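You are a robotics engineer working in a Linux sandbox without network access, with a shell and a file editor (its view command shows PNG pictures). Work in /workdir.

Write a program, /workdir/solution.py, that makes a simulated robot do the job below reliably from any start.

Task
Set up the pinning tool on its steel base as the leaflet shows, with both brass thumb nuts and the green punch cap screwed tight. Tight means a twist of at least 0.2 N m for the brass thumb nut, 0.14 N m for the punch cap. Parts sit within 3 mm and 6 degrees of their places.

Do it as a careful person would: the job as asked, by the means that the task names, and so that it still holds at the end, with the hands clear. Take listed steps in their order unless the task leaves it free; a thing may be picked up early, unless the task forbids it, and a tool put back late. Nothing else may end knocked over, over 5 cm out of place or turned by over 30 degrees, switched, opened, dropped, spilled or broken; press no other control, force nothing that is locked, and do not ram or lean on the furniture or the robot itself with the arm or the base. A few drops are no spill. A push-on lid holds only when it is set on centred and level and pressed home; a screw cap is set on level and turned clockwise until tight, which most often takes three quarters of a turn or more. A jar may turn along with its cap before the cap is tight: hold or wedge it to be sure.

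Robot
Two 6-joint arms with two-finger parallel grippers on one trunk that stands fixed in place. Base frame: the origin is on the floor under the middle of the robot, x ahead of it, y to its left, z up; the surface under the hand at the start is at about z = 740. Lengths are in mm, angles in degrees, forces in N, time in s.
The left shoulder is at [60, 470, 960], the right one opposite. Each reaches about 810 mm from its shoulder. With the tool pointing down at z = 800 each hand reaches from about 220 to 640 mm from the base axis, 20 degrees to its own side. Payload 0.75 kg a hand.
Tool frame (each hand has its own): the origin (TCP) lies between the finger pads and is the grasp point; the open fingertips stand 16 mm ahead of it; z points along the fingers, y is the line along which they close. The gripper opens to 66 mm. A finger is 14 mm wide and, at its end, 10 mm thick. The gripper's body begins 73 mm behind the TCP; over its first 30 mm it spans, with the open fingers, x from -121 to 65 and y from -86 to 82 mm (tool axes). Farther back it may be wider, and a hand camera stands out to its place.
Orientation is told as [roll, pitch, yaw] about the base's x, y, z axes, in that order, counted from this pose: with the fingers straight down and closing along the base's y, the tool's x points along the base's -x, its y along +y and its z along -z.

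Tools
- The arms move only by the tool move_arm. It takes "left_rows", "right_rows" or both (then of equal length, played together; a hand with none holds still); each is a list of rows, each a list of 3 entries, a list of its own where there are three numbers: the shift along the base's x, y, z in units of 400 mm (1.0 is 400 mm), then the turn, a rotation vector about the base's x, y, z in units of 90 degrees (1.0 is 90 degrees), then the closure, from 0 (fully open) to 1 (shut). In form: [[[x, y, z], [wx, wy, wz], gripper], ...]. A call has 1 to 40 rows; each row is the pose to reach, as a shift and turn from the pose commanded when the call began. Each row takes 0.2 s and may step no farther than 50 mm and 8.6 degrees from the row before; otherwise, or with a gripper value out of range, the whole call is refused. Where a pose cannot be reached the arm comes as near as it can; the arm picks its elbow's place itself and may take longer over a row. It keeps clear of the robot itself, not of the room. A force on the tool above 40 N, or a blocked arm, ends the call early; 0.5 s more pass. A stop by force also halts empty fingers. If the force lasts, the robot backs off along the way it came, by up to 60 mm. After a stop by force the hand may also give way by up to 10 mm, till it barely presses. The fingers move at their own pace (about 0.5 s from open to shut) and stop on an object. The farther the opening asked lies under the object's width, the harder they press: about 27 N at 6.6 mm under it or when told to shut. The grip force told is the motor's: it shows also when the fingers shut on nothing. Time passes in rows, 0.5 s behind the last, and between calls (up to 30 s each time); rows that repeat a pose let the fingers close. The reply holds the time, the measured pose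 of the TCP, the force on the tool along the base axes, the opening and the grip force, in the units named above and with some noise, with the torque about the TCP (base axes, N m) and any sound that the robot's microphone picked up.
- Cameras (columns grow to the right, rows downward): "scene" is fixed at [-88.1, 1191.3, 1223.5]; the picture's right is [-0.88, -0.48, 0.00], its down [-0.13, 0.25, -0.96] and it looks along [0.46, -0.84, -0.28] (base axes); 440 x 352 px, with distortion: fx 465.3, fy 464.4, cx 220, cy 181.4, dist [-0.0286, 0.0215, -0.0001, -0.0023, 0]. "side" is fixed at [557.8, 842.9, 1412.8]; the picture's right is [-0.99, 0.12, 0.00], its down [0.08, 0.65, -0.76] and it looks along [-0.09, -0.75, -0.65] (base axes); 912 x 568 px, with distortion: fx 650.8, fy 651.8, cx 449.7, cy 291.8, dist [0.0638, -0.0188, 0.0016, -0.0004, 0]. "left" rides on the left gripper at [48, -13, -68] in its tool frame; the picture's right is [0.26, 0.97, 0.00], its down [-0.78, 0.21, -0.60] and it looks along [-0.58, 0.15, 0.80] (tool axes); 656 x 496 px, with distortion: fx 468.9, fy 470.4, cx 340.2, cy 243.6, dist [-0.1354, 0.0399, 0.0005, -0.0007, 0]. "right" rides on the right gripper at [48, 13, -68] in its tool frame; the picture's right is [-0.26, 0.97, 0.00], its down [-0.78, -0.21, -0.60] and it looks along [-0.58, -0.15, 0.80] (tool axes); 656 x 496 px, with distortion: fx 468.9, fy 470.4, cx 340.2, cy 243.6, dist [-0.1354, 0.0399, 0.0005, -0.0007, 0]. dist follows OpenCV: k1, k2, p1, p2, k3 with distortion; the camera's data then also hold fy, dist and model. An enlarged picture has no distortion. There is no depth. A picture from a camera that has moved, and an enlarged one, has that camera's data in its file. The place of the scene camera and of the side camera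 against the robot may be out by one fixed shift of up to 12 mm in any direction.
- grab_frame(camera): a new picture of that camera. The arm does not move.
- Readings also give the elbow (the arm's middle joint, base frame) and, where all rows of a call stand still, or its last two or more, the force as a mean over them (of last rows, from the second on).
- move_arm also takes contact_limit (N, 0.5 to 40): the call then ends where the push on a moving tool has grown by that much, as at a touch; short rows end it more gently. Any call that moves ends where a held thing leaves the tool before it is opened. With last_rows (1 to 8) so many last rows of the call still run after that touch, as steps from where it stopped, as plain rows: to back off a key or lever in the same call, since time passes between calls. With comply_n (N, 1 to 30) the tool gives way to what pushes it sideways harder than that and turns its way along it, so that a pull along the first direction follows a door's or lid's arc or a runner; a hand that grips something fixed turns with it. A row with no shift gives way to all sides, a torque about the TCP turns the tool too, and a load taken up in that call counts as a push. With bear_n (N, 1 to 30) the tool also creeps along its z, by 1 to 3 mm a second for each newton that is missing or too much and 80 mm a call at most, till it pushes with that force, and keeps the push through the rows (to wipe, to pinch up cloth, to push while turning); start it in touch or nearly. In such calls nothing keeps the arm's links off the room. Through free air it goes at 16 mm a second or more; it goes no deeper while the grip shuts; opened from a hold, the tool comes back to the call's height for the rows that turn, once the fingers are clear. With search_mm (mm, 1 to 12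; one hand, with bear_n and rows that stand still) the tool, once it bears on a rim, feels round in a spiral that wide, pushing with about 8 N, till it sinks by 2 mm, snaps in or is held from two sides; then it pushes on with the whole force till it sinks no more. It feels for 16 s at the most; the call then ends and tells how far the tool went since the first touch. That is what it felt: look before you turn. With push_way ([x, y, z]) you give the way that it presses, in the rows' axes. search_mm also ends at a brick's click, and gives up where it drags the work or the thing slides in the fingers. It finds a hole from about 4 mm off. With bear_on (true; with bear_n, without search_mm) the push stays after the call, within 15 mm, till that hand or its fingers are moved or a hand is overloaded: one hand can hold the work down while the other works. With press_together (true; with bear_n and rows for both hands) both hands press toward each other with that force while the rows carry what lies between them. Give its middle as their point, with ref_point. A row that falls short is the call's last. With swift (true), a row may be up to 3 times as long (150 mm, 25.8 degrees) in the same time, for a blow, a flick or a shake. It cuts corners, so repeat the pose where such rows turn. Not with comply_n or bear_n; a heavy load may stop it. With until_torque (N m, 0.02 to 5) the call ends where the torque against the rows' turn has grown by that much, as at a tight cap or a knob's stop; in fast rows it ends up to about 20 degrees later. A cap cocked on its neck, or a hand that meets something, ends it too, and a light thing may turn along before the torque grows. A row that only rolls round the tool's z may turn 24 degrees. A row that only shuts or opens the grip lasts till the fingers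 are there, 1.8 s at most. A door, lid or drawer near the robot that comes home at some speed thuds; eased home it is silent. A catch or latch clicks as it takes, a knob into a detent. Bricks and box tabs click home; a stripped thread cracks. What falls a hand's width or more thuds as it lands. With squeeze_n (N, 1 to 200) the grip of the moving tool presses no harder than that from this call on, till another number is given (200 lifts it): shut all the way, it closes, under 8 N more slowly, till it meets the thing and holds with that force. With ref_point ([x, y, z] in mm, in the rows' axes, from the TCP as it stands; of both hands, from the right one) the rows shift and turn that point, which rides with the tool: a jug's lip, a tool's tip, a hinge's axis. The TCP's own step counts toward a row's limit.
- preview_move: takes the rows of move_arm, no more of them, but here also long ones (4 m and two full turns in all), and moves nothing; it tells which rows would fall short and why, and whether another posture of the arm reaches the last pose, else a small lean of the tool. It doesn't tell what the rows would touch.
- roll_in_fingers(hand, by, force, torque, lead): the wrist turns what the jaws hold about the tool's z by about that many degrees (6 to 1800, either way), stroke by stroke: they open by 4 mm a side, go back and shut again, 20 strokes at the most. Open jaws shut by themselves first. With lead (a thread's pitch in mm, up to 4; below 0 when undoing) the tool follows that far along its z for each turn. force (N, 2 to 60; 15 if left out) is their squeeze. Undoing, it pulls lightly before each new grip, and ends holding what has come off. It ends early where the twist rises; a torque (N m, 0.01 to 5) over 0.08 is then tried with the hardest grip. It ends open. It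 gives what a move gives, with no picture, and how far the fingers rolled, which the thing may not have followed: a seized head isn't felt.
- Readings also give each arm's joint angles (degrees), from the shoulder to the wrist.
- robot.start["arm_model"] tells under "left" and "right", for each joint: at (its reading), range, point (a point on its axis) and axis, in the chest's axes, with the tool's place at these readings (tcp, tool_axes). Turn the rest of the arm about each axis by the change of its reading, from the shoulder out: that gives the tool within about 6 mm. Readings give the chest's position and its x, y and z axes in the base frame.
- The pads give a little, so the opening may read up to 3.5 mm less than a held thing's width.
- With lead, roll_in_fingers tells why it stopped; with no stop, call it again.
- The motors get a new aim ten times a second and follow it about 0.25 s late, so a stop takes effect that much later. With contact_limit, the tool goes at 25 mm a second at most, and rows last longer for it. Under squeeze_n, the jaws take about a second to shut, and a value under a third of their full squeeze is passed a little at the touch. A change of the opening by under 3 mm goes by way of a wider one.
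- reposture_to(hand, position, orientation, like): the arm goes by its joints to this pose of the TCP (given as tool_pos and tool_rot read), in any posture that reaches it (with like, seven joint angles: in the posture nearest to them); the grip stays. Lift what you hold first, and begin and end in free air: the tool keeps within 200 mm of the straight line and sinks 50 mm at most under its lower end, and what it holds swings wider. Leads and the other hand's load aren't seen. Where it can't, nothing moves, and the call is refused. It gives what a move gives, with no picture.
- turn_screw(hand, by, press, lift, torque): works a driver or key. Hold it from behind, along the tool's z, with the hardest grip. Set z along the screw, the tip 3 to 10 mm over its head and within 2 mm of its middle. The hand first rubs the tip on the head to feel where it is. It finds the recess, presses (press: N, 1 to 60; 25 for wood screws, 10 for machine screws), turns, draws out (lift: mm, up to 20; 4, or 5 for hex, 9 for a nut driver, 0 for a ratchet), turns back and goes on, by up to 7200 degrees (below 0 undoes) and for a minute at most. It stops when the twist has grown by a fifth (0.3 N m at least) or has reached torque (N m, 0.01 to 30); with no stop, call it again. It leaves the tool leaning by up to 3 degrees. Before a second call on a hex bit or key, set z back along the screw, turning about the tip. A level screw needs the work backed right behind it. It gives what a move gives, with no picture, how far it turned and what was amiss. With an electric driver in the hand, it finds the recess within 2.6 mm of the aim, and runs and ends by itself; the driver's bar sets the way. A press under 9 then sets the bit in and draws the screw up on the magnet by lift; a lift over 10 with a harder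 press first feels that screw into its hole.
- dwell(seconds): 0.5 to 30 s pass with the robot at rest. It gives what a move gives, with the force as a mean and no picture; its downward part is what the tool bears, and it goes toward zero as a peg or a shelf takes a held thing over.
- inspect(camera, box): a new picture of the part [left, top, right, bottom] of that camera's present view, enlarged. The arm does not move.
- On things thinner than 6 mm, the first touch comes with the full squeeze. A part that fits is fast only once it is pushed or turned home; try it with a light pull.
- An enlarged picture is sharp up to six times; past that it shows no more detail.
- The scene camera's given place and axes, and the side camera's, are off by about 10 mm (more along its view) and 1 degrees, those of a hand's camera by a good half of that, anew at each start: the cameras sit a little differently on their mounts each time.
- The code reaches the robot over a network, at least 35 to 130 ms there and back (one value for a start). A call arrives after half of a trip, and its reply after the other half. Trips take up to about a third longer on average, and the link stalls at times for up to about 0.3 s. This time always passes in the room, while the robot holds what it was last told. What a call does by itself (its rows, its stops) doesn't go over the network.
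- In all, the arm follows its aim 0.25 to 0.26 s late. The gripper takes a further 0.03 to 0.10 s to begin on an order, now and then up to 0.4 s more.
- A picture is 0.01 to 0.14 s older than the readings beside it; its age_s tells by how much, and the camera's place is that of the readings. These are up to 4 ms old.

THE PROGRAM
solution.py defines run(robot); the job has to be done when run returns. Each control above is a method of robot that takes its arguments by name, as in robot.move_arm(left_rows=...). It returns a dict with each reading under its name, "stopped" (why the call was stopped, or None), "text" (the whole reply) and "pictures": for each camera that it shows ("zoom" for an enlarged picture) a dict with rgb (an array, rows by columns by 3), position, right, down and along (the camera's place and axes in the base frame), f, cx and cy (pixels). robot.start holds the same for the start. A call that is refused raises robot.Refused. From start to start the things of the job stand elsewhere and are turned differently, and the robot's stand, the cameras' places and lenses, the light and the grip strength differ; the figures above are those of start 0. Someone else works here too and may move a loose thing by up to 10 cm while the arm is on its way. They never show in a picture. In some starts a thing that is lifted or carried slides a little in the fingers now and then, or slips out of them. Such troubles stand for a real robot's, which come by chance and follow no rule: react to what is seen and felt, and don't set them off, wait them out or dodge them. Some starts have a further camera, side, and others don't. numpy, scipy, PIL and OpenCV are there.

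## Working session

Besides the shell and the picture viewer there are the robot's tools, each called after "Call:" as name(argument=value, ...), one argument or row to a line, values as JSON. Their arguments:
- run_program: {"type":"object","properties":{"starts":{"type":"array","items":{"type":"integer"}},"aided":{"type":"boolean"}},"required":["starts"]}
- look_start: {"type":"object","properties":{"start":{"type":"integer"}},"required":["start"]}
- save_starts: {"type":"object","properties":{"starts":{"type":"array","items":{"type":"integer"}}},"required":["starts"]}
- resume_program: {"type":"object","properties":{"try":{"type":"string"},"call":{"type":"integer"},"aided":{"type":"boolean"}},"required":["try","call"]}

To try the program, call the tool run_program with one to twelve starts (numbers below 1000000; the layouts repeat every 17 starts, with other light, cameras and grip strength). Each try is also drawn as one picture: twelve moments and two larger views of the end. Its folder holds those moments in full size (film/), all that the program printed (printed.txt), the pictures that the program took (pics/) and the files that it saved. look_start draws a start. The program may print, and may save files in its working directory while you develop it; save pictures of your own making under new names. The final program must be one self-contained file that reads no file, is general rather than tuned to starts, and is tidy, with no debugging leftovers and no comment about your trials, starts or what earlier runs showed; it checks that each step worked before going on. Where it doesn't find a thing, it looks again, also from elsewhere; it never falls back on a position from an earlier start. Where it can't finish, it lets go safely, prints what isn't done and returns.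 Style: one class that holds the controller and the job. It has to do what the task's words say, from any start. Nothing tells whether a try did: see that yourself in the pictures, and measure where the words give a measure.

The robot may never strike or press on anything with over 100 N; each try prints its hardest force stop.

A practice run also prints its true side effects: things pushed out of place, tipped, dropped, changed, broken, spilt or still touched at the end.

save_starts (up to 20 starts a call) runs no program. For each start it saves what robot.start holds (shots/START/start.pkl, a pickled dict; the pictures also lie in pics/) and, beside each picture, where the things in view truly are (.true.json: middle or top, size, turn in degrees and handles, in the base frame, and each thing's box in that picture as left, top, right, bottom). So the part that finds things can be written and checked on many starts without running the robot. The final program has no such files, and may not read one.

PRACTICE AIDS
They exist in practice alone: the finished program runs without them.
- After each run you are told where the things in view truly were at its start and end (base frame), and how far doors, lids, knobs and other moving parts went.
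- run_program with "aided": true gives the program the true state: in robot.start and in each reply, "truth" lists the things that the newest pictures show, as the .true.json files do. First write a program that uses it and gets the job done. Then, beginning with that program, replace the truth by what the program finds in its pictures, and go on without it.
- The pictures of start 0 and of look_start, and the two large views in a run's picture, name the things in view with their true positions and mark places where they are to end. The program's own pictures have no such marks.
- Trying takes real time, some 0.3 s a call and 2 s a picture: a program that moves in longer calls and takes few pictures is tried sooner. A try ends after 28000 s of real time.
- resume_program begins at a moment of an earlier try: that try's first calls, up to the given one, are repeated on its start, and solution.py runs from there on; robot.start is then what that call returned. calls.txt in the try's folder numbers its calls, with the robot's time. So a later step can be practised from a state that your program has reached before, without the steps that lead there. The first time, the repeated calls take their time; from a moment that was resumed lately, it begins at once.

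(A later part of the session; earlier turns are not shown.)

```bash
cd /workdir; cat src/f_move.py src/g_plan.py
```

```text
    # ------------------------------------------------------------ moving

    @staticmethod
    def tool_reading(reply, hand):
        roll, pitch, yaw = reply[hand + "_tool_rot"]
        return pose(reply[hand + "_tool_pos"]) @ spin(Z, yaw) @ spin(Y, pitch) @ spin(X, roll) @ DOWN

    @staticmethod
    def mirrored(hand, entry):
        x, y, z, yaw, lean = entry
        side = 1 if hand == "left" else -1
        return pointing_down([x, side * y, z], side * yaw, lean)

    def note(self, reply):
        for hand, arm in self.arms.items():
            arm.q, arm.width = inverse(hand, self.tool_reading(reply, hand)), reply[hand + "_width"]
            arm.angles, arm.force = reply[hand + "_joint angles"], np.array(reply[hand + "_ft_force"])
        return reply

    def holding_command(self, hand, q, force=0):
        """The joint commands at which the arm rests at these readings and bears down with this force."""
        return q + self.arms[hand].bias + (SAG - force) * self.point_rates(hand, q, 0 * Z)[0][2] / STIFFNESS

    def play(self, hand, commands, **options):
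        """Sends joint commands as rows, in as many calls as they need; ends at a stop."""
        arm, tools = self.arms[hand], [forward(hand, q) for q in commands]
        done = 0
        while done < len(commands):
            origin, rows = forward(hand, arm.command), []
            for T in tools[done:done + 40]:
                turn = unrot(T[:3, :3] @ origin[:3, :3].T) / (90 * DEG)
                if norm(turn) > 1.7:
                    break
                rows.append([((T[:3, 3] - origin[:3, 3]) / 400).tolist(), turn.tolist(), float(arm.closure)])
            done += len(rows)
            reply = self.note(self.robot.move_arm(**{hand + "_rows": rows}, **options))
            arm.command = commands[done - 1]
            if reply["stopped"]:
                self.log("stopped", reply["stopped"])
                arm.command, arm.aim, arm.synced = self.holding_command(hand, arm.q), arm.q, False
                break
        return reply

    def glide(self, hand, a, b, pace):
        """Joint commands from a to b, easing in and out, with rows of at most pace mm."""
        b = np.clip(b, -JOINT_STOP, JOINT_STOP)
        tools = [forward(hand, q) for q in np.linspace(a, b, 7)]
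        steps = np.array([untwist(inv(T) @ U) for T, U in zip(tools, tools[1:])])
        rows = 6 * max(norm(steps[:, :3]).max() / pace, norm(steps[:, 3:]).max() / (7.5 * DEG))
        count = int(rows) + (3 if rows > 1.5 else 1)
        shares = np.minimum(np.minimum(np.arange(count) + 1, count - np.arange(count)), 2)
        return list(a + np.outer(np.cumsum(shares) / shares.sum(), b - a))

    def drive(self, hand, aims, pace=35, force=0, **options):
        """Moves through joint readings, leading each joint by its sag and by the dead band of its friction."""
        arm = self.arms[hand]
        commands, here = [arm.command], arm.q
        for aim in np.clip(aims, -JOINT_STOP, JOINT_STOP):
            moving = np.abs(aim - here) > 0.01 * DEG
            lead = np.sign(aim - here) * SLACK
            command = np.where(moving, self.holding_command(hand, aim, force) + lead, commands[-1])
            commands += self.glide(hand, commands[-1], command, pace)
            here = aim
        arm.aim, arm.parked = here, False
        reply = self.play(hand, commands[1:], **options)
        if reply["stopped"] and not options:
            raise Trouble(f"the {hand} arm was stopped: {reply['stopped']}")
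        return reply

    def learn(self, hand, gain=0.3):
        """After a move through free air, takes part of what the joints fell short into the next commands."""
        arm = self.arms[hand]
        short = norm(forward(hand, arm.aim)[:3, 3] - forward(hand, arm.q)[:3, 3])
        if short > 5 and norm(arm.force * [1, 1, arm.force[2] > 0]) > 12:
            self.bear(hand, 0)
            raise Trouble(f"the {hand} hand has met something")
        arm.bias = np.clip(arm.bias + gain * (arm.aim - arm.q), -3 * DEG, 3 * DEG)

    def bear(self, hand, force):
        """Stays where the tool is and bears down with this force."""
        arm = self.arms[hand]
        return self.play(hand, self.glide(hand, arm.command, self.holding_command(hand, arm.q, force), 6))

    def set_fingers(self, hand, opening, rows=3):
        """Opens or shuts the fingers, with the arm leaning neither way."""
        arm = self.arms[hand]
        arm.closure = np.clip(1 - opening / OPEN, 0, 1)
        command = np.r_[self.holding_command(hand, arm.q)[:3], arm.command[3:]]
        self.play(hand, self.glide(hand, arm.command, command, 20) + [command] * (rows - 1))
        return arm.width

    def slide(self, hand, T, pace=15):
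        """Moves the tool on a straight line to a pose nearby."""
        start = self.tool(hand)
        shift, turn = T[:3, 3] - start[:3, 3], unrot(start[:3, :3].T @ T[:3, :3])
        count = int(norm(shift) / 25) + 1
        self.drive(hand, [self.joints_for(hand, pose(shift * k / count) @ start @ pose(turn=turn * k / count))
                          for k in range(1, count + 1)], pace)

    def steer(self, hand, T, tolerance, point=(0, 0, 0), tries=4):
        """Brings a point of the tool to where it is at the pose T; wrist joints that are nearly right stay still."""
        arm, point = self.arms[hand], np.array([point], float)
        for attempt in range(tries + 1):
            aim = self.joints_for(hand, T)
            still = np.abs(aim - arm.q) < np.radians([0, 0, 0, 1, 1, 0.6])
            error = norm(apply(T, point) - apply(self.tool(hand), point))[0]
            if attempt == tries or (error < tolerance and still[3:].all()):
                break
            aim[3:] = np.where(still[3:], arm.q[3:], aim[3:])
            for _ in range(2):
                rates, now = self.point_rates(hand, aim, point)
                aim[:3] += np.linalg.solve(rates[:, :3], apply(T, point)[0] - now)
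            self.drive(hand, [aim], 12)
            self.learn(hand)
        self.log("steer", attempt, error)
        return error

    def point_rates(self, hand, q, point):
        """How a point of the tool moves with each joint, and where it is."""
        arm = self.arms[hand]
        tool, points, axes = chain(hand, q + arm.offset + arm.wander)
        place = apply(tool, np.reshape(point, (1, 3)))[0]
        return np.cross(axes, place - points).T, place

    def align(self, hand, T, point, tolerance=0.7, tries=4):
        """Trims the sideways place of a point of the tool with the waist and the wrist's pitch alone."""
        arm, goal = self.arms[hand], apply(T, np.array([point], float))[0]
        for attempt in range(tries + 1):
            rates, now = self.point_rates(hand, arm.q, point)
            error = (goal - now)[:2]
            self.log("  align", attempt, error, now[2] - goal[2])
            if attempt == tries or norm(error) < tolerance + 0.1 * attempt:
                break
            rates = rates[:2, [0, 4]]
            change = np.linalg.lstsq(rates, error, rcond=None)[0]
            aim = arm.q.copy()
            aim[[0, 4]] += np.clip(change, -2 * DEG, 2 * DEG) * (np.abs(change) * norm(rates.T) > 0.6 * tolerance)
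            self.drive(hand, [aim], 12)
            self.learn(hand, 0.4)
        return norm(error)

    # ------------------------------------------------------------ keeping clear

    def clearance(self, tools, balls, apart=(), on_table=0):
        """For a stack of tool poses, the least gap to the table and to the things; some balls may go near the table."""
        points = apply(tools, balls[:, :3])
        gaps = (points[..., 2] - self.table - balls[:, 3])[:, on_table:].min(1)
        low, high = points.min(1) - 70, points.max(1) + 70
        for thing in self.known() + self.planned:
            middle = apply(thing.pose, thing.form.middle[None])
            near = norm(middle - np.clip(middle, low, high)) < thing.form.radius
            if near.any() and not thing.holder and all(thing is not other for other in apart):
                local = apply(inv(thing.pose), points[near])
                gaps[near] = np.minimum(gaps[near], (distance(thing.form.solids, local) - balls[:, 3]).min(1))
        return gaps

    def route_margin(self, hand, corners, balls):
        """How much more room than needed a path through these joint readings has; less is needed near its ends."""
        path = np.vstack([np.linspace(a, b, int(np.abs(b - a).max() / (2.5 * DEG)) + 3)
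                          for a, b in zip(corners, corners[1:])])
        tools = np.array([self.tool(hand, q) for q in path])
        gaps = self.clearance(tools, balls)
        needed = np.full(len(path), 20.0)
        for end in (0, -1):
            needed = np.minimum(needed, gaps[end] - 2 + 0.25 * norm(tools[:, :3, 3] - tools[end, :3, 3]))
        return (gaps - needed).min()

    def travel(self, hand, T, opening=None):
        """Takes the tool to a pose by the lowest of a few routes that is clear."""
        arm = self.arms[hand]
        for other in HANDS:
            if other != hand:
                self.park(other)
        if not arm.synced:
            self.reposture(hand, arm.command)
        if opening is not None:
            arm.closure = 1 - opening / OPEN
        balls = hand_balls(hand, max(arm.width, opening or 0))
        if arm.held:
            part = part_balls(arm.held.form)
            balls = np.vstack([balls, np.c_[apply(arm.held.pose, part[:, :3]), part[:, 3]]])
        ends, best = (self.tool(hand), T), (-np.inf, None)
        for lift, tuck in [(lift, tuck) for lift in (0, 25, 50, 80, 120, 170) for tuck in (0, 40, 100)]:
            height = max(end[2, 3] for end in ends) + lift
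            corners = [arm.q]
            for end in ends if lift + tuck else ():
                inward = (SHOULDER[hand] - end[:3, 3]) * [1, 1, 0]
                corners.append(self.joints_for(hand, pose(inward / norm(inward) * tuck) @ raised(end, height - end[2, 3])))
            corners.append(self.joints_for(hand, T))
            if within_limits(np.reshape(corners[1:-1], (-1, 6)), 4 * DEG).all():
                best = max(best, (self.route_margin(hand, corners, balls), corners), key=lambda entry: entry[0])
            if best[0] >= 0:
                break
        self.log("travel", hand, T[:3, 3], lift, tuck, best[0])
        if best[0] < -8:
            raise Trouble(f"no clear way for the {hand} hand")
        self.drive(hand, best[1][1:], 28 if arm.held else 40)
        self.learn(hand)

    def park(self, hand):
        arm = self.arms[hand]
        if not arm.parked:
            others = [other for other in self.arms.values() if other is not arm]
            was, others[0].parked = others[0].parked, True
            self.travel(hand, self.mirrored(hand, PARK))
            arm.parked, others[0].parked = True, was

    def reposture(self, hand, command):
        """Gives the arm its pose outright, so that its command is known again after a stop."""
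        arm, T = self.arms[hand], forward(hand, command)
        R = (T @ DOWN)[:3, :3]
        angles = np.degrees([np.arctan2(R[2, 1], R[2, 2]), -np.arcsin(R[2, 0]), np.arctan2(R[1, 0], R[0, 0])])
        self.note(self.robot.reposture_to(hand=hand, position=T[:3, 3].tolist(), orientation=angles.tolist(),
                                          like=list(arm.angles)))
        arm.command, arm.synced = command, True

    def start_arms(self):
        for hand, arm in self.arms.items():
            self.reposture(hand, inverse(hand, self.mirrored(hand, PARK)))
            arm.parked = True

    # ------------------------------------------------------------ choosing grips

    def pose_costs(self, hand, tools, opening, thing, standoff=False):
        """How ill each of an array of working poses suits an arm; infinite where it cannot be taken."""
        q, balls = self.joints_for(hand, tools), hand_balls(hand, opening)
        costs = np.full(tools.shape[:-2], np.inf)
        fits = within_limits(q) & within_limits(self.joints_for(hand, raised(tools, 30)), 3 * DEG)
        if standoff:
            fits &= within_limits(self.joints_for(hand, tools @ pose(-STANDOFF * Z)), 2 * DEG)
        if fits.any():
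            q, gaps = np.degrees(q[fits]), self.clearance(tools[fits], balls, [thing], on_table=12)
            if standoff:
                gaps = np.minimum(gaps, self.clearance(tools[fits] @ pose(-STANDOFF * Z), balls, [thing]) - 2)
            costs[fits] = ((np.maximum(58 - q[:, 2], 0) / 11) ** 2 + (np.maximum(q[:, 1] - 62, 0) / 4) ** 2
                           + (q[:, 3] / 30) ** 2 + (q[:, 5] / 120) ** 4
                           + np.where(gaps > 0.5, 12 * np.exp(-gaps / 4), np.inf))
        return costs

    def grip_poses(self, kind, T, point, axis, dip):
        """The tool poses that hold a part lying at T, in rows that differ only by its symmetry; and each row's lean."""
        place, leaning = apply(T, np.array([point], float))[0], []
        if axis is None and abs(T[2, 2]) > 0.97:
            ways = np.array([[rot(yaw * DEG * Z) @ Y for yaw in range(0, 360, 6)]])
        else:
            way = np.cross(Z, T[:3, 2]) / norm(T[:2, 2]) if axis is None else T[:3, :3] @ axis
            ways = np.array([[way], [-way]])[:2 if abs(way[2]) < 0.6 else 0]
        ways = ways if SHAPES[kind].round else ways.reshape(-1, 1, 3)[::1 if len(ways) > 1 else 3]
        level = np.cross(ways, Z) / norm(ways[..., :2])[..., None]
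        frames = np.tile(pose(place), (*ways.shape[:2], 1, 1))
        frames[..., :3, :3] = np.stack([level, ways, np.cross(level, ways)], -1)
        dip = min(dip, place[2] - apply(T, SHAPES[kind].edges[:, :3])[:, 2].min() - 1.5)
        for lean in LEANS:
            pads = apply(pointing_down(0 * Z, 0, lean), PAD)
            low = pads[:, 2].min()
            contact = np.average(pads, 0, np.exp(-((pads[:, 2] - low - dip) / 2.5) ** 2))
            leaning.append(pointing_down([-contact[0], 0, -low - dip], 0, lean))
        tools = frames @ np.array(leaning)[:, None, None]
        return tools.reshape(-1, ways.shape[1], 4, 4), np.repeat(LEANS, len(ways))

    def picks(self, thing, T):
        """The ways to take a part lying at T, the cheapest first; with both ends alike, either may become its top."""
        options, flips = [], [UPRIGHT]
        if thing.kind in REVERSIBLE and T[2, 2] < 0.5:
            flips.append(pose(2 * thing.form.middle) @ spin(Y, 180))
        for flip, (point, axis, width, dip, penalty) in product(flips, GRIPS[thing.kind]):
            tools, leans = self.grip_poses(thing.kind, T @ flip, point, axis, dip)
            opening = min(width + 14, OPEN)
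            for hand in HANDS:
                costs = self.pose_costs(hand, tools, opening, thing, standoff=True)
                options += [Record(hand=hand, flip=flip, grip=inv(T @ flip) @ row[own.argmin()], point=np.array(point),
                                   axis=axis, width=width, opening=opening, cost=own.min() + penalty + (lean / 18) ** 2)
                            for row, own, lean in zip(tools, costs, leans) if np.isfinite(own.min())]
        return sorted(options, key=lambda option: option.cost)

    def goal_costs(self, thing, option, goals):
        """The cost of putting a part, held in this way, at each of the goal poses."""
        return self.pose_costs(option.hand, goals @ option.grip, option.width + RELEASE, thing)

    def plan_carry(self, thing, T, goals, limit=np.inf, memo=None):
        """The cheapest way to take a part from T to one of the goal poses with a single grip."""
        best, memo = Record(total=np.inf), {} if memo is None else memo
        for option in self.picks(thing, T):
            if option.cost < min(best.total, limit):
                key = (option.hand, *option.grip[2 if thing.form.round else slice(3)].round(2).ravel())
                if key not in memo:
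                    memo[key] = self.goal_costs(thing, option, goals).min()
                option.total, option.stage = option.cost + memo[key], None
                best = min(best, option, key=lambda entry: entry.total)
        return best

    def free_spots(self, thing):
        """Places on the bare mat where a part can be set down, those nearest to both arms first."""
        grid = np.mgrid[260:640:20, -300:500:20].reshape(2, -1).T
        reach = max(thing.form.radius, 40)
        ring = np.array([reach * share * rot(angle * DEG * Z)[:2, 0] for share in (0.5, 1) for angle in range(0, 360, 30)])
        bare = self.mat_seen(self.views, (grid[:, None] + ring).reshape(-1, 2))[0].reshape(len(grid), -1)
        spots = np.array([pose([*place, self.table]) for place in grid])
        free = (bare.mean(1) > 0.9) & (self.clearance(spots, np.array([[0, 0, 10, reach], [0, 0, 100, 0]]), [thing], 1) > 4)
        chosen = []
        for spot in sorted(spots[free], key=lambda T: max(norm(T[:3, 3] - shoulder) for shoulder in SHOULDER.values())):
            if all(norm(spot[:3, 3] - other[:3, 3]) > 55 for other in chosen):
                chosen.append(spot)
        return chosen

    def free_places(self, thing, rests):
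        """Poses in which a part can be set down on the bare mat."""
        lies = [spin(Z, yaw) @ rest for rest in rests
                for yaw in range(0, 360, 360 if thing.form.round and rest[2, 2] > 0.9 else 30)]
        return np.reshape([spot @ lie for spot in self.free_spots(thing) for lie in lies], (-1, 4, 4))

    def plan_relay(self, thing, options, goals, limit=np.inf):
        """The cheapest first carry to a spot on the mat from which the goal is reached with a second grip."""
        first, *others = RESTS[thing.kind][:2]
        places = self.free_places(thing, [first] + [rest for rest in others if rest[2, 2] > thing.pose[2, 2] - 0.5])
        best, options = Record(total=limit), options[:10] + options[10::len(options) // 20 + 1]
        if not len(places) or not options:
            return Record(total=np.inf)
        stages = places[:, None] @ SYMMETRIES[thing.kind]
        costs = np.array([option.cost + self.goal_costs(thing, option, stages) for option in options])
        firsts, memo = costs.min((0, 2)), {}
        for number, index in enumerate(np.argsort(firsts)):
            if firsts[index] < best.total and (number < 40 or best.total == limit):
                total = firsts[index]
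                total += self.plan_carry(thing, places[index], goals, best.total - total, memo).total
                if total < best.total:
                    which, turn = np.unravel_index(costs[:, index].argmin(), costs[:, index].shape)
                    best = Record(**{**vars(options[which]), "total": total, "stage": stages[index, turn]})
        return best if best.total < limit else Record(total=np.inf)

    def plan(self, thing, goals):
        """The next carry on a part's way to its goal: with one grip, or by way of the mat where that is easier."""
        best, options = self.plan_carry(thing, thing.pose, goals), self.picks(thing, thing.pose)
        if best.total > 15:
            best = min(best, self.plan_relay(thing, options, goals, best.total - 7), key=lambda entry: entry.total)
        if not np.isfinite(best.total):
            homes = self.free_places(thing, RESTS[thing.kind][:1])[::3]
            best = self.plan_relay(thing, options, (homes[:, None] @ SYMMETRIES[thing.kind]).reshape(-1, 4, 4))
        return best

    def plan_early_move(self, thing):
        """A carry to the mat for a part that the half-built tool would wall in, or None."""
        now, frames = self.picks(thing, thing.pose), {"base": self.of("base")[0].pose}
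        for step in STEPS:
            frames[step.kind] = frames[step.support] @ pose(step.place)
            if step.kind == thing.kind:
                break
            self.planned.append(Record(form=SHAPES[step.kind], pose=frames[step.kind], holder=None))
        later, plan = self.picks(thing, thing.pose), None
        if now and (not later or later[0].cost > now[0].cost + 7):
            plan = self.plan_relay(thing, now, raised(frames[step.kind], step.release) @ SYMMETRIES[step.kind])
        self.planned = []
        return plan if plan and np.isfinite(plan.total) else None

    def plan_strokes(self, thing, seat):
        """The hand and the tool's poses, 6 degrees apart, of the best clockwise stroke on a seated nut or cap."""
        screw, best = SCREWS[thing.kind], Record(cost=np.inf)
        tools, leans = self.grip_poses(thing.kind, seat, screw.point, None, screw.dip)
        tools[leans == 0, :, :2, 3] = seat[:2, 3]
        tools, lean_costs = np.tile(tools[:, ::-1], (1, 2, 1, 1)), (leans / 14) ** 2 + 2 * (leans != 0)
        for hand in HANDS:
            costs = self.pose_costs(hand, tools, screw.opening, thing) + lean_costs[:, None]
            for count in (26, 21, 16, 11, 8):
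                worst = np.lib.stride_tricks.sliding_window_view(costs, count, 1).max(2) + 200 / count
                row, first = np.unravel_index(worst.argmin(), worst.shape)
                if worst.min() < best.cost:
                    best = Record(cost=worst.min(), hand=hand, grips=inv(seat) @ tools[row, first:first + count])
        return best
```

```bash
cd /workdir; cat src/h_work.py
```

```text
    # ------------------------------------------------------------ taking and setting down

    def look(self, hand, thing, *doubts):
        """Takes a picture and refines the estimate; tells whether the thing is where it is thought to be."""
        self.absorb(self.take_view(hand), {thing.name: doubts})
        self.log("look", {other.name: round(other.score, 2) for other in self.known() if other.score})
        return thing.score > GOOD_FIT

    def look_at_loose(self, hand, thing):
        own = own_axes(thing.pose)
        return self.look(hand, thing, own @ spread(4, 0.1, 0.3, 6) @ own.T, own @ spread(6, 2, 2, 14) @ own.T)

    def look_at_held(self, thing):
        return self.look(thing.holder, thing, self.in_fingers(thing, [2.5, 0.1, 2.5], [1, 6, 1]),
                         self.in_fingers(thing, [5, 0.1, 5], [3, 16, 3]))

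    def look_at_work(self, thing):
        """Makes sure that the held part is in the fingers and that the base has stayed in its place."""
        if not self.look_at_held(thing):
            raise Trouble(f"the {thing.name} is not seen in the fingers")
        if self.of("base")[0].doubted:
            raise Trouble("the base is not where it was")

    @staticmethod
    def in_fingers(thing, shifts, turns):
        """Covariance of a held part's pose for shifts and turns (degrees) along the tool's axes, about the pads."""
        own = adjoint(inv(thing.pose) @ pose(9 * Z))
        return own @ np.diag(np.r_[shifts, np.radians(turns)] ** 2) @ own.T

    def take_hold(self, hand, thing, option):
        """Makes the part ride with the tool; the shut fingers have centred and squared it."""
        held = inv(self.tool(hand)) @ thing.pose
        point, across = apply(held, option.point[None])[0], held[:3, :3] @ option.grip[:3, 1]
        if option.axis is None:
            across = Y - held[:3, 2] * held[1, 2]
        held = pose(point * [1, 0, 1], np.cross(across / norm(across), Y)) @ pose(-point) @ held
        thing.pose, thing.holder, self.arms[hand].held = held, hand, thing
        self.derive(thing, held, 0, self.in_fingers(thing, [0.7, 0.25, 0.6], [0.7, 1.2, 0.7]))

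    def close_on(self, hand, thing, T, width, tolerance):
        """Brings the open fingers round a part and shuts them."""
        opening = self.arms[hand].width
        self.slide(hand, T)
        self.learn(hand)
        self.steer(hand, T, tolerance, 10 * Z)
        gripped = self.set_fingers(hand, 0, rows=5)
        self.log("gripped", thing.name, gripped, width)
        if not -4.5 < gripped - width < 2:
            self.let_go(hand, opening)
            raise Trouble(f"the fingers did not close on the {thing.name}")

    def approach(self, thing, option):
        """Looks at a part from near by and grips it."""
        hand = option.hand
        self.travel(hand, thing.pose @ option.grip @ pose(-STANDOFF * Z), option.opening)
        for near in (False, True):
            if near:
                T = thing.pose @ option.grip @ pose(-16 * Z)
                self.slide(hand, T)
                self.learn(hand)
                self.steer(hand, T, 2, 10 * Z)
            if not self.look_at_loose(hand, thing):
                thing.doubted = True
                raise Trouble(f"the {thing.name} is not where it was")
        self.close_on(hand, thing, thing.pose @ option.grip, option.width, 1.2)

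    def fetch(self, thing, option):
        """Grips a part and lifts it."""
        hand = option.hand
        self.set_down(thing, thing.pose @ option.flip, spread(0, 0, 0, 0), thing)
        self.approach(thing, option)
        thing.taken = Record(**{**vars(option), "stage": thing.pose})
        self.take_hold(hand, thing, option)
        self.slide(hand, raised(self.tool(hand), 34 if thing.kind == "pillar" else 24), pace=10)
        self.learn(hand)

    def let_go(self, hand, opening):
        """Opens the fingers and lifts the hand clear."""
        arm = self.arms[hand]
        if arm.held:
            thing, T = arm.held, self.place_of(arm.held)
            thing.holder = arm.held = None
            self.set_down(thing, T, spread(0.7, 0.7, 1, 1))
        self.set_fingers(hand, opening)
        self.slide(hand, raised(self.tool(hand), 30))
        self.learn(hand)

    def lower(self, thing, goal, force, stride):
        """Feeds a held part straight down to a position, pushing harder where it sticks; gives what is left to go."""
        hand, push = thing.holder, 0
        arm, end = self.arms[hand], pose(goal[:3, 3] - self.place_of(thing)[:3, 3]) @ self.tool(hand)
        left = self.place_of(thing)[2, 3] - goal[2, 3]
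        while left > 1 + push / 6 and push <= force:
            step = min(left, stride)
            aim = self.joints_for(hand, raised(end, left - step))
            aim[[0, 3, 5]] = np.where(np.abs(aim - arm.q) < np.radians([0.15, 0, 0, 0.4, 0, 0.4]), arm.q, aim)[[0, 3, 5]]
            reply = self.drive(hand, [aim], 4 + push, push)
            before, left = left, self.place_of(thing)[2, 3] - goal[2, 3]
            self.log("  lower", push, left, (self.place_of(thing) - goal)[:2, 3], reply[hand + "_ft_force"])
            push += 3 * (before - left < 0.35 * step)
        return left

    def hover(self, thing, goal, height):
        """The tool's pose that holds the part at this height over a goal pose."""
        return raised(goal, height) @ inv(thing.pose)

    def stage(self, thing, option):
        """Sets the held part down on the mat."""
        hand = thing.holder
        self.travel(hand, self.hover(thing, option.stage, 25))
        self.look_at_held(thing)
        self.steer(hand, self.hover(thing, option.stage, 12), 3)
        self.lower(thing, raised(option.stage, -2), 0, 6)
        self.bear(hand, 0)
        place = self.place_of(thing)[:3, 3] - option.stage[:3, 3]
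        self.let_go(hand, option.opening)
        self.set_down(thing, pose(place * [1, 1, 0]) @ option.stage, spread(1, 0.1, 0.1, 2))

    # ------------------------------------------------------------ fitting

    def seat_of(self, step):
        """Where a step's part is to go; springs and bar are aimed at the tops of the pillars as they stand."""
        T = self.of(step.support)[0].pose @ pose(step.place)
        if step.kind in ("spring", "bar"):
            tops = sorted((apply(pillar.pose, 85 * Z[None])[0] for pillar in self.of("pillar")),
                          key=lambda top: (top - T[:3, 3]) @ T[:3, 0])
            if step.kind == "spring":
                T[:2, 3] = tops[int(step.place[0] > 0)][:2]
            else:
                way = tops[1] - tops[0]
                T = pose([*np.mean(tops, 0)[:2], T[2, 3]], np.arctan2(way[1], way[0]) * Z)
        return T

    def engage(self, thing, step, turn):
        """Brings the held part over its pin or hole and feels it in; tells whether it went all the way down."""
        hand = thing.holder
        self.look_at_work(thing)
        for height in (13, 4):
            T = self.hover(thing, self.seat_of(step) @ turn, step.entries[0] + height)
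            self.slide(hand, T, pace=8)
            self.learn(hand)
            self.steer(hand, T, 2.5, thing.pose[:3, 3], 2)
        self.look_at_work(thing)
        seat = self.seat_of(step) @ turn
        for entry in step.entries:
            self.align(hand, self.hover(thing, seat, entry + 4), thing.pose[:3, 3])
            self.log("seat", seat[:3, 3], "part", untwist(inv(seat) @ self.place_of(thing)) * [1, 1, 1, 57, 57, 57])
            if self.lower(thing, raised(seat, max(entry - 6, step.release)), 6, 5) > 3:
                return False
        return self.lower(thing, raised(seat, step.release - 0.5), 9, 12) < 3.5

    def misplacement(self, thing, step):
        """How far a part is from its place: sideways, upward, and in degrees."""
        seat = self.of(step.support)[0].pose @ pose(step.place)
        errors = np.array([untwist(inv(seat @ turn) @ thing.pose) for turn in SYMMETRIES[step.kind]])
        error = errors[norm(errors[:, 3:]).argmin()]
        return norm(error[:2]), error[2], norm(error[3:5] if thing.form.round else error[3:]) / DEG

    def insert(self, thing, step, option):
        """Fits the held part, lets go of it and checks by sight that it sits in its place."""
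        hand, support, option.grip = thing.holder, self.of(step.support)[0], inv(thing.pose)
        turns = SYMMETRIES[step.kind]
        turn = turns[self.goal_costs(thing, option, raised(self.seat_of(step), step.release) @ turns).argmin()]
        self.travel(hand, self.hover(thing, self.seat_of(step) @ turn, step.entries[0] + 24))
        attempts = 0
        while not self.engage(thing, step, turn):
            attempts += 1
            self.slide(hand, raised(self.tool(hand), self.seat_of(step)[2, 3] + step.entries[0] + 18
                                    - self.place_of(thing)[2, 3]), pace=8)
            self.learn(hand)
            if attempts == 4:
                raise Trouble(f"the {thing.name} does not go in")
        self.bear(hand, 0)
        held, rest = inv(support.pose) @ self.place_of(thing), step.release * (step.kind in SCREWS)
        self.log("seated", thing.name, held[:3, 3])
        self.let_go(hand, option.width + RELEASE)
        seat = raised(support.pose @ pose(step.place), rest) @ spin(Z, np.arctan2(held[1, 0], held[0, 0]) / DEG)
        self.set_down(thing, seat, spread(0.5, 0.7, 0.7, 2), support)
        thing.placed = step
        self.check_place(hand, thing)

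    def sits(self, thing, step):
        """Whether a part is in its place; a nut or cap may still stand on the top of its thread."""
        aside, above, degrees = self.misplacement(thing, step)
        return aside < 3 and degrees < 5.5 and -3 < above < 2.8 + step.release * (step.kind in SCREWS)

    def check_place(self, hand, thing):
        """Makes sure by sight, if need be from elsewhere too, that a part sits in its place."""
        support = self.of(thing.placed.support)[0]
        place, stations = inv(support.pose) @ thing.pose, self.near_stations(thing, thing.pose)
        self.jog()
        while not (self.look(hand, thing, spread(0.5, 6, 2, 4), spread(4, 6, 12, 10)) and self.sits(thing, thing.placed)):
            self.log("unsure", thing.name, thing.score > GOOD_FIT, *self.misplacement(thing, thing.placed))
            if not stations:
                thing.placed, thing.doubted = None, thing.score < GOOD_FIT
                raise Trouble(f"the {thing.name} does not sit in its place")
            self.set_down(thing, support.pose @ place, spread(0.5, 0.7, 0.7, 2), support)
            hand, T = stations.pop(0)
            self.travel(hand, T, OPEN)
        self.log("placed", thing.name, thing.score > GOOD_FIT, *self.misplacement(thing, thing.placed))
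        return hand

    def sweep(self, hand, tools, **options):
        """Moves each joint by as much as it changes along these poses of the tool."""
        joints = self.joints_for(hand, tools)
        return self.drive(hand, self.arms[hand].q + joints[1:] - joints[0], **options)

    def twist_felt(self, hand, reply):
        return -np.dot(reply[hand + "_wrist_torque"], self.tool_reading(reply, hand)[:3, 2])

    def wring(self, hand, tools, enough):
        """Turns on in small steps till the wrist feels enough twist; gives the most that it felt."""
        most = 0
        for step in range(min(len(tools) - 1, 14)):
            most = max(most, self.twist_felt(hand, self.sweep(hand, tools[step:step + 2], until_torque=1)))
            self.log("  wring", step, most, self.arms[hand].width)
            if most > enough:
                break
        return most

    def reach_for_screw(self, thing, step, height, end=0):
        """Takes a hand over a nut or cap, at the start or the end of a stroke; gives the hand and the stroke."""
        plan = self.plan_strokes(thing, self.seat_of(step))
        if not np.isfinite(plan.cost):
            raise Trouble(f"the {thing.name} cannot be turned from any side")
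        self.travel(plan.hand, raised(self.seat_of(step), height + 25) @ plan.grips[end], SCREWS[thing.kind].opening)
        self.look(plan.hand, thing, spread(0.5, 3, 2, 4))
        return plan.hand, plan.grips

    def tighten(self, thing, step):
        """Turns a nut or cap that stands on its thread, stroke by stroke, till it has taken the twist asked for."""
        screw, support = SCREWS[thing.kind], self.of(step.support)[0]
        height = np.clip(self.misplacement(thing, step)[1], 0, 10)
        hand, grips = self.reach_for_screw(thing, step, height)
        frictions, twists, snug = [0.07], [0], False
        for stroke in range(650 // len(grips)):
            heights = np.linspace(height, max(height - len(grips) / 30, 0), len(grips))
            tools = np.array([raised(self.seat_of(step), z) @ grip for z, grip in zip(heights, grips)])
            self.close_on(hand, thing, tools[0], screw.width, 2.2)
            before = inv(self.seat_of(step)) @ self.tool(hand) @ inv(grips[0])  # DEV
            if snug:
                friction = np.median(frictions)
                twists.append(self.wring(hand, tools, 1.4 * screw.tight + friction) - friction)
                snug = twists[-1] > 0.5 * screw.tight
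            else:
                reply = self.sweep(hand, tools, until_torque=0.8 * screw.tight)
                snug = bool(reply["stopped"])
                frictions += [] if snug else [self.twist_felt(hand, reply)]
            self.log("stroke", stroke, height, before[:3, 3], frictions[-1], twists)
            self.set_fingers(hand, screw.opening, rows=2)
            if max(twists) > 1.3 * screw.tight or sum(twist > 0.5 * screw.tight for twist in twists) > 3:
                break
            height, done = heights[-1], norm(self.joints_for(hand, tools) - self.arms[hand].q).argmin()
            self.drive(hand, self.joints_for(hand, raised(self.seat_of(step), height + 8) @ grips[done::-1]))
            self.learn(hand)
            if stroke % 5 == 4:
                self.jog()
                self.set_down(thing, raised(self.seat_of(step), height), spread(0.4, 2, 0.7, 2), support)
                self.look(hand, thing, spread(0.5, 3, 2, 4))
                self.log("progress", self.misplacement(thing, step))
        self.let_go(hand, screw.opening)
        self.set_down(thing, self.seat_of(step), spread(0.4, 1, 0.7, 2), support)
        self.log("tightened", thing.name, twists)
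        hand = self.check_place(hand, thing)
        if max(twists) < screw.tight or self.misplacement(thing, step)[1] > 2.8:
            raise Trouble(f"the {thing.name} is not tight")
        return hand

    def check_clamp(self, hand, nut):
        """If the clamp under a tight nut has swung, slackens the nut and turns the clamp back into line."""
        clamp = min(self.of("clamp"), key=lambda clamp: norm(clamp.pose[:3, 3] - nut.pose[:3, 3]))
        self.look(hand, clamp, spread(0.4, 0.2, 0.5, 5), spread(0.4, 0.2, 0.5, 15))
        self.log("clamp", clamp.score, self.misplacement(clamp, clamp.placed))
        if self.misplacement(clamp, clamp.placed)[2] < 4:
            return
        hand, grips = self.reach_for_screw(nut, nut.placed, 0, -1)
        tools, screw = self.seat_of(nut.placed) @ grips[::-1], SCREWS["nut"]
        self.close_on(hand, nut, tools[0], screw.width, 2.2)
        self.sweep(hand, tools)
        self.let_go(hand, screw.opening)
        for option in [option for option in self.picks(clamp, clamp.pose) if option.axis is X][:1]:
            self.approach(clamp, option)
            seat = min(self.seat_of(clamp.placed) @ SYMMETRIES["clamp"], key=lambda T: norm(T[:3, 0] - clamp.pose[:3, 0]))
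            self.sweep(option.hand, np.array([clamp.pose, seat]) @ option.grip)
            self.let_go(option.hand, option.opening)
            self.set_down(clamp, seat, spread(0.5, 0.3, 0.5, 3), self.of("base")[0])
        raise Trouble(f"the {clamp.name} had swung")

    # ------------------------------------------------------------ the job

    def recover(self):
        """After a mishap: notes what a hand has lost, and puts back what it still holds."""
        for hand, arm in self.arms.items():
            thing = arm.held
            if thing and self.set_fingers(hand, 0) < thing.taken.width - 6:
                thing.last, thing.lost = self.place_of(thing), True
                thing.pose = thing.holder = arm.held = None
            if self.tool(hand)[2, 3] < self.table + 150:
                self.slide(hand, raised(self.tool(hand), 30))
            if arm.held:
                self.stage(thing, thing.taken)

    def persist(self, action, *arguments):
        """Carries out an action, trying again after each of a few mishaps."""
        for attempt in range(PATIENCE):
            try:
                return action(*arguments)
            except Trouble as trouble:
                self.log("TROUBLE", trouble)
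                for _ in range(3):
                    with suppress(Trouble):
                        self.recover()
                        break
                if attempt == PATIENCE - 1 or any(arm.held for arm in self.arms.values()):
                    raise

    def search_lost(self, kind):
        """Looks again for the things that were not where they should be, and for those of this kind not yet found."""
        base = self.of("base")[0]
        if base.doubted:
            riders = [(thing, inv(base.pose) @ thing.pose) for thing in self.things if thing.placed]
            self.search(base)
            if base.pose is None:
                base.pose, base.doubted = base.last, True
                raise Trouble("the base is not found")
            for thing, place in riders:
                self.set_down(thing, base.pose @ place, spread(0.3, 0.3, 0.5, 1), base)
        for thing in self.things:
            if thing.kind in GRIPS and not thing.placed and (thing.kind == kind if thing.pose is None else thing.doubted):
                self.search(thing)

    def place_part(self, step):
        """Brings a loose part of the step's kind to its place, by way of the mat if need be."""
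        for _ in range(5):
            self.search_lost(step.kind)
            goals = raised(self.seat_of(step), step.release) @ SYMMETRIES[step.kind]
            loose = [thing for thing in self.of(step.kind) if not thing.placed and thing.pose is not None]
            if not loose:
                raise Trouble(f"the {step.kind} is not found")
            for thing in loose:
                if self.sits(thing, step):
                    thing.placed = step
                    return
            thing = min(loose, key=lambda thing: self.plan_carry(thing, thing.pose, goals).total)
            option = self.plan(thing, goals)
            if not np.isfinite(option.total):
                break
            self.log("plan", thing.name, option.hand, option.total, option.stage is not None, np.degrees(self.joints_for(option.hand, thing.pose @ option.flip @ option.grip)))
            self.fetch(thing, option)
            if option.stage is None:
                return self.insert(thing, step, option)
            self.stage(thing, option)
        raise Trouble(f"the {thing.name} is out of reach")

    def do_step(self, step):
        if not any(thing.placed is step for thing in self.things):
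            self.place_part(step)
        thing = next(thing for thing in self.things if thing.placed is step)
        if step.kind in SCREWS:
            hand = self.tighten(thing, step)
            if step.kind == "nut":
                self.check_clamp(hand, thing)

    def move_early(self, thing):
        """Moves a part to a free spot if the half-built tool would wall it in."""
        self.search_lost(thing.kind)
        option = thing.pose is not None and self.plan_early_move(thing)
        if option:
            self.log("early", thing.name, option.hand, option.total, option.stage[:2, 3])
            self.fetch(thing, option)
            self.stage(thing, option)

    def withdraw(self):
        """Sets down anything still held, if need be just where it is, and takes both hands away from the work."""
        for hand, arm in self.arms.items():
            if arm.held:
                self.lower(arm.held, pose([*self.place_of(arm.held)[:2, 3], self.table]), 0, 8)
                self.let_go(hand, arm.held.taken.opening)
        for hand in HANDS:
            self.park(hand)

    def run(self):
        steps = list(STEPS)
        try:
            self.start_arms()
            self.persist(self.survey)
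            for thing in self.things:
                if thing.kind in GRIPS:
                    self.persist(self.move_early, thing)
            while steps:
                self.persist(self.do_step, steps[0])
                steps.pop(0)
        except (Trouble, self.robot.Refused) as trouble:
            print(f"Stopped: {trouble}. Not done: {', '.join(step.kind for step in steps)}.")
        try:
            self.persist(self.withdraw)
        except (Trouble, self.robot.Refused) as trouble:
            print(f"The hands are not clear: {trouble}.")


def run(robot):
    PinningToolJob(robot).run()
```

```bash
cd /workdir; cat dev/harness.py dev/ck.py dev/fresh.py dev/build.py dev/ed.py dev/lg.sh; cat dev/y1.py
```

```text
import fcntl,resource,sys,pickle,time,traceback,os
os.environ.setdefault('OMP_NUM_THREADS','1')
sys.path[:0]=['/workdir','/workdir/dev']
from main import *
import main
cv2.setNumThreads(1)
np.set_printoptions(precision=2,suppress=True,linewidth=220)
NAME={'tool base':'base','nest block':'nest','anvil bush':'bush','strap clamp':'clamp','brass thumb nut':'nut','guide pillar':'pillar','die spring':'spring','top bar':'bar','punch':'punch','punch cap':'cap','leaflet':'leaflet'}
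class Rec:
    def __init__(s,robot,n=0): s._r=robot; s.start=robot.start; s.Refused=robot.Refused; s.n=n; s.L=[]; s.f=open('log.txt','w',buffering=1); s.truth=[]; s.t=0; s.L.append({**{k:v for k,v in robot.start.items() if k!='pictures'},'name':'start','n':n,'pics':{c:{k:v for k,v in p.items() if k!='rgb'} for c,p in robot.start.get('pictures',{}).items()}})
    def flush(s):
        with open('log.pkl','ab') as f: pickle.dump(s.L,f)
        s.L=[]
    def __getattr__(s,name):
        def call(**kw):
            rep=getattr(s._r,name)(**kw); s.n+=1; s.t=rep.get('t',s.t)
            d={k:v for k,v in rep.items() if k!='pictures'}; d['pics']={c:{k:v for k,v in p.items() if k!='rgb'} for c,p in rep.get('pictures',{}).items()}
            d.update(name=name,n=s.n,kw=kw); s.L.append(d)
            if rep.get('truth'): s.truth=rep['truth']
            txt=rep.get('text','')
            extra=[l for l in txt.split('\n') if l and not l.startswith(('t:','left_','right_','chest','truth','stops so far')) and 'joints allow' not in l]
            if name!='grab_frame' and extra: s.f.write(f'{s.n} TEXT {extra}\n')
            return rep
        return call
def fmt(w):
    if isinstance(w,(float,np.floating)): return f'{w:.2f}'
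    return str(w).replace('np.float64','').replace('\n',' ')
def snapshot(job):
    forms=[t.form for t in job.things]
    for t in job.things: t.form=None
    r=pickle.dumps((job.arms,job.things,job.table,job.covariance.astype(np.float32)))
    for t,f in zip(job.things,forms): t.form=f
    return r
class Dev(PinningToolJob):
    def do_step(s,step):
        super().do_step(step); s.truth([step.kind,'base']); s.checkpoint(step.kind+str(step.place[0]))
    def candidates(s,*a):
        with open(f'/tmp/lock{os.getpid()%2}','w') as f:
            fcntl.flock(f,fcntl.LOCK_EX); return super().candidates(*a)
    def survey(s):
        super().survey(); s.truth(); s.checkpoint('survey')
    def recover(s):
        s.truth(); s.checkpoint('recover'); super().recover()
    def debug_stroke(s,hand,k): pass
    def log(s,*w): s.robot.f.write(f'{s.robot.n} '+' '.join(fmt(x) for x in w)+'\n')
    def play(s,hand,commands,*a,**k):
        r=super().play(hand,commands,*a,**k); arm=s.arms[hand]
        s.robot.L[-1]['ctl']=dict(hand=hand,command=commands[-1].copy(),q=arm.q.copy(),aim=arm.aim.copy(),bias=arm.bias.copy(),off=arm.offset+arm.wander,held=arm.held and arm.held.name)
        return r
    def absorb(s,view,doubts=None):
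        r=super().absorb(view,doubts)
        if doubts is not None and s.robot.L: s.robot.L[-1]['state']=snapshot(s); s.robot.L[-1]['view']={k:v for k,v in vars(view).items() if k not in('rgb','field','colours')}
        return r
    def truth(s,kinds=None):
        s.log('TRUTH',[(NAME[t['name']],t['centre'],t['yaw'],t['tilt'],t['foot_top_z']) for t in s.robot.truth if t['name'] in NAME and (not kinds or NAME[t['name']] in kinds)])
    def checkpoint(s,tag):
        s.log('CHECKPOINT',tag,'t',s.robot.t,'cpu',time.process_time(),'MB',resource.getrusage(0).ru_maxrss//1000)
        d={k:v for k,v in vars(s).items() if k not in('robot','views')}
        if s.views and not os.path.exists('views.pkl'): pickle.dump(s.views,open('views.pkl','wb'))
        pickle.dump(d,open(f'ck_{s.robot.n}.pkl','wb')); s.robot.flush()
    @classmethod
    def resume(cls,robot,run,n):
        s=cls.__new__(cls); vars(s).update(pickle.load(open(f'/workdir/runs/{run}/ck_{n}.pkl','rb'))); s.robot=Rec(robot,n); vars(s).setdefault('guesses',[])
        s.views=pickle.load(open(f'/workdir/runs/{run}/views.pkl','rb'))
        for h,a in s.arms.items():
            for k,v in dict(synced=True,angles=robot.start[h+'_joint angles'],force=np.zeros(3)).items(): vars(a).setdefault(k,v)
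        for t in s.things:
            t.form=SHAPES[t.kind]
            if isinstance(t.placed,Record): t.placed=[x for x in STEPS if x.kind==t.kind and x.place[0]==t.placed.place[0]][0]
            for k,v in dict(last=None,doubted=False,lost=False,seen=None,score=None).items(): vars(t).setdefault(k,v)
        return s
def guarded(job,f):
    try: f()
    except Exception: tb=traceback.format_exc(); job.log(tb); print(tb[-600:])
    job.checkpoint('end')
from off import *
import os
def ck(run,n,cls=PinningToolJob):
    s=cls.__new__(cls); vars(s).update(pickle.load(open(f'/workdir/runs/{run}/ck_{n}.pkl','rb'))); vars(s).setdefault('guesses',[])
    s.views=pickle.load(open(f'/workdir/runs/{run}/views.pkl','rb'))
    for t in s.things:
        t.form=SHAPES[t.kind]; vars(t).setdefault("lost",False)
        if isinstance(t.placed,Record): t.placed=[x for x in STEPS if x.kind==t.kind and x.place[0]==t.placed.place[0]][0]
    return s
def desc(job,t,p):
    if not p or not np.isfinite(getattr(p,'total',0)): return 'X'
    return f"{p.hand[0]}{np.degrees(np.arccos(-(t.pose@p.grip)[2,2])):.0f}:{p.cost:.0f}/{getattr(p,'total',0):.0f}{'' if getattr(p,'stage',None) is None else '>'+str(p.stage[:2,3].astype(int))}"
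def grabs(job,run,a,b):
    L=readlog(f'/workdir/runs/{run}'); fs=sorted((f for f in glob.glob(f'/workdir/runs/{run}/pics/*.png') if '/000_' not in f),key=lambda f:int(os.path.basename(f).split('_')[0]))
    k=len(fs)-sum(d['name']=='grab_frame' for d in L); V=[]
    for d in L[1:]:
        for h in HANDS:
            if h+'_width' in d and d['n']<=b: job.arms[h].width=d[h+'_width']
        if d['name']=='grab_frame':
            if a<=d['n']<=b:
                for c,p in d['pics'].items():
                    rgb=cv2.imread(fs[k])[...,::-1].copy(); v=job.make_view(c,dict(p,rgb=rgb)); v.rgb=rgb; v.n=d['n']; V.append(v)
            k+=1
    return V
class Loud(PinningToolJob):
    def log(s,*w): print('  ',*[f'{x:.2f}' if isinstance(x,float) else x for x in w])
def desc(job,t,p):
    if not p or not np.isfinite(getattr(p,'total',0)): return 'X'
    return f"{p.hand[0]}{np.degrees(np.arccos(-(t.pose@p.flip@p.grip)[2,2])):.0f}{'' if p.axis is None else 'e'}:{p.cost:.0f}/{getattr(p,'total',0):.0f}{'' if getattr(p,'stage',None) is None else '>'+str(p.stage[:2,3].astype(int))+'t%d'%round(np.degrees(np.arccos(np.clip(p.stage[2,2],-1,1))))}"
import sys; sys.path.insert(0,'/workdir/dev')
from harness import *
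def run(robot):
    job=Dev(Rec(robot)); guarded(job,job.run)
import glob
open('/workdir/main.py','w').write(''.join(open(f).read() for f in sorted(glob.glob('/workdir/src/*.py'))))
def sub(path,old,new,count=1):
    p='/workdir/src/'+path; s=open(p).read()
    assert s.count(old)>=1,(path,old[:60])
    assert count!=1 or s.count(old)==1,('ambiguous',path,old[:60])
    open(p,'w').write(s.replace(old,new))
def between(path,a,b,new):
    p='/workdir/src/'+path; s=open(p).read(); i=s.index(a); j=s.index(b,i+1) if b else len(s)
    open(p,'w').write(s[:i]+new+s[j:])
#!/bin/bash
# lg.sh run [from] [to] [exclude regex]
grep -v "travel${4:+\|$4}" /workdir/runs/$1/log.txt | awk -v a=${2:-0} -v b=${3:-99999} '$1>=a && $1<=b' | sed -e "s/\.0\([],]\)/\1/g" -e 's/  */ /g' -e "s/[(']//g" -e "s/)//g" | cut -c1-${W:-220}
# random drops: is there a plan?
from u8 import mkjob
from ck import *
rng=np.random.default_rng(int(sys.argv[1]))
def chain_plan(job,t,goals):
    out=[]
    for _ in range(5):
        p=job.plan(t,goals); out.append(desc(job,t,p))
        if not np.isfinite(p.total) or p.stage is None: break
        t.pose=p.stage
    return ' '.join(out)
for s in map(int,sys.argv[2:]):
    job=mkjob(s); t0=time.time(); print('layout',s,end=': ')
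    for t in job.things[3:]:
        p=job.plan_early_move(t)
        if p: print('EARLY',t.name,desc(job,t,p),end='; '); t.pose=p.stage
    print()
    for st in STEPS:
        kind=st.kind; goal=job.of(st.support)[0].pose@pose(st.place); goals=raised(goal,st.release)@SYMMETRIES[kind]
        th=[t for t in job.of(kind) if not t.placed]; P=[job.plan_carry(t,t.pose,goals) for t in th]; t=th[np.argmin([p.total for p in P])]
        home=t.pose; normal=chain_plan(job,t,goals)
        if 'X' in normal: print('   NORMAL FAILS',kind,normal)
        rests=[r for r in RESTS[kind] if r[2,2]<.9]
        if rests and kind!='clamp':
            while True:
                rest=rests[rng.integers(len(rests))]
                T=pose([*(home[:2,3]+rng.normal(0,40 if kind=='pillar' else 22,2)),740])@spin(Z,rng.uniform(0,360))@rest
                b=part_balls(t.form); b[:,3]=0; b=np.vstack([b,[0,0,0,-100]])
                if job.clearance(T[None],b,[t],len(b)-1)[0]>1: break
            t.pose=T; r=chain_plan(job,t,goals); print('  ','FAIL' if 'X' in r else 'ok',kind,T[:2,3].round(),'t%d'%round(np.degrees(np.arccos(T[2,2]))),r,flush=True)
        t.pose=goal; t.placed=True
    print('  ',round(time.time()-t0),'s')
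```

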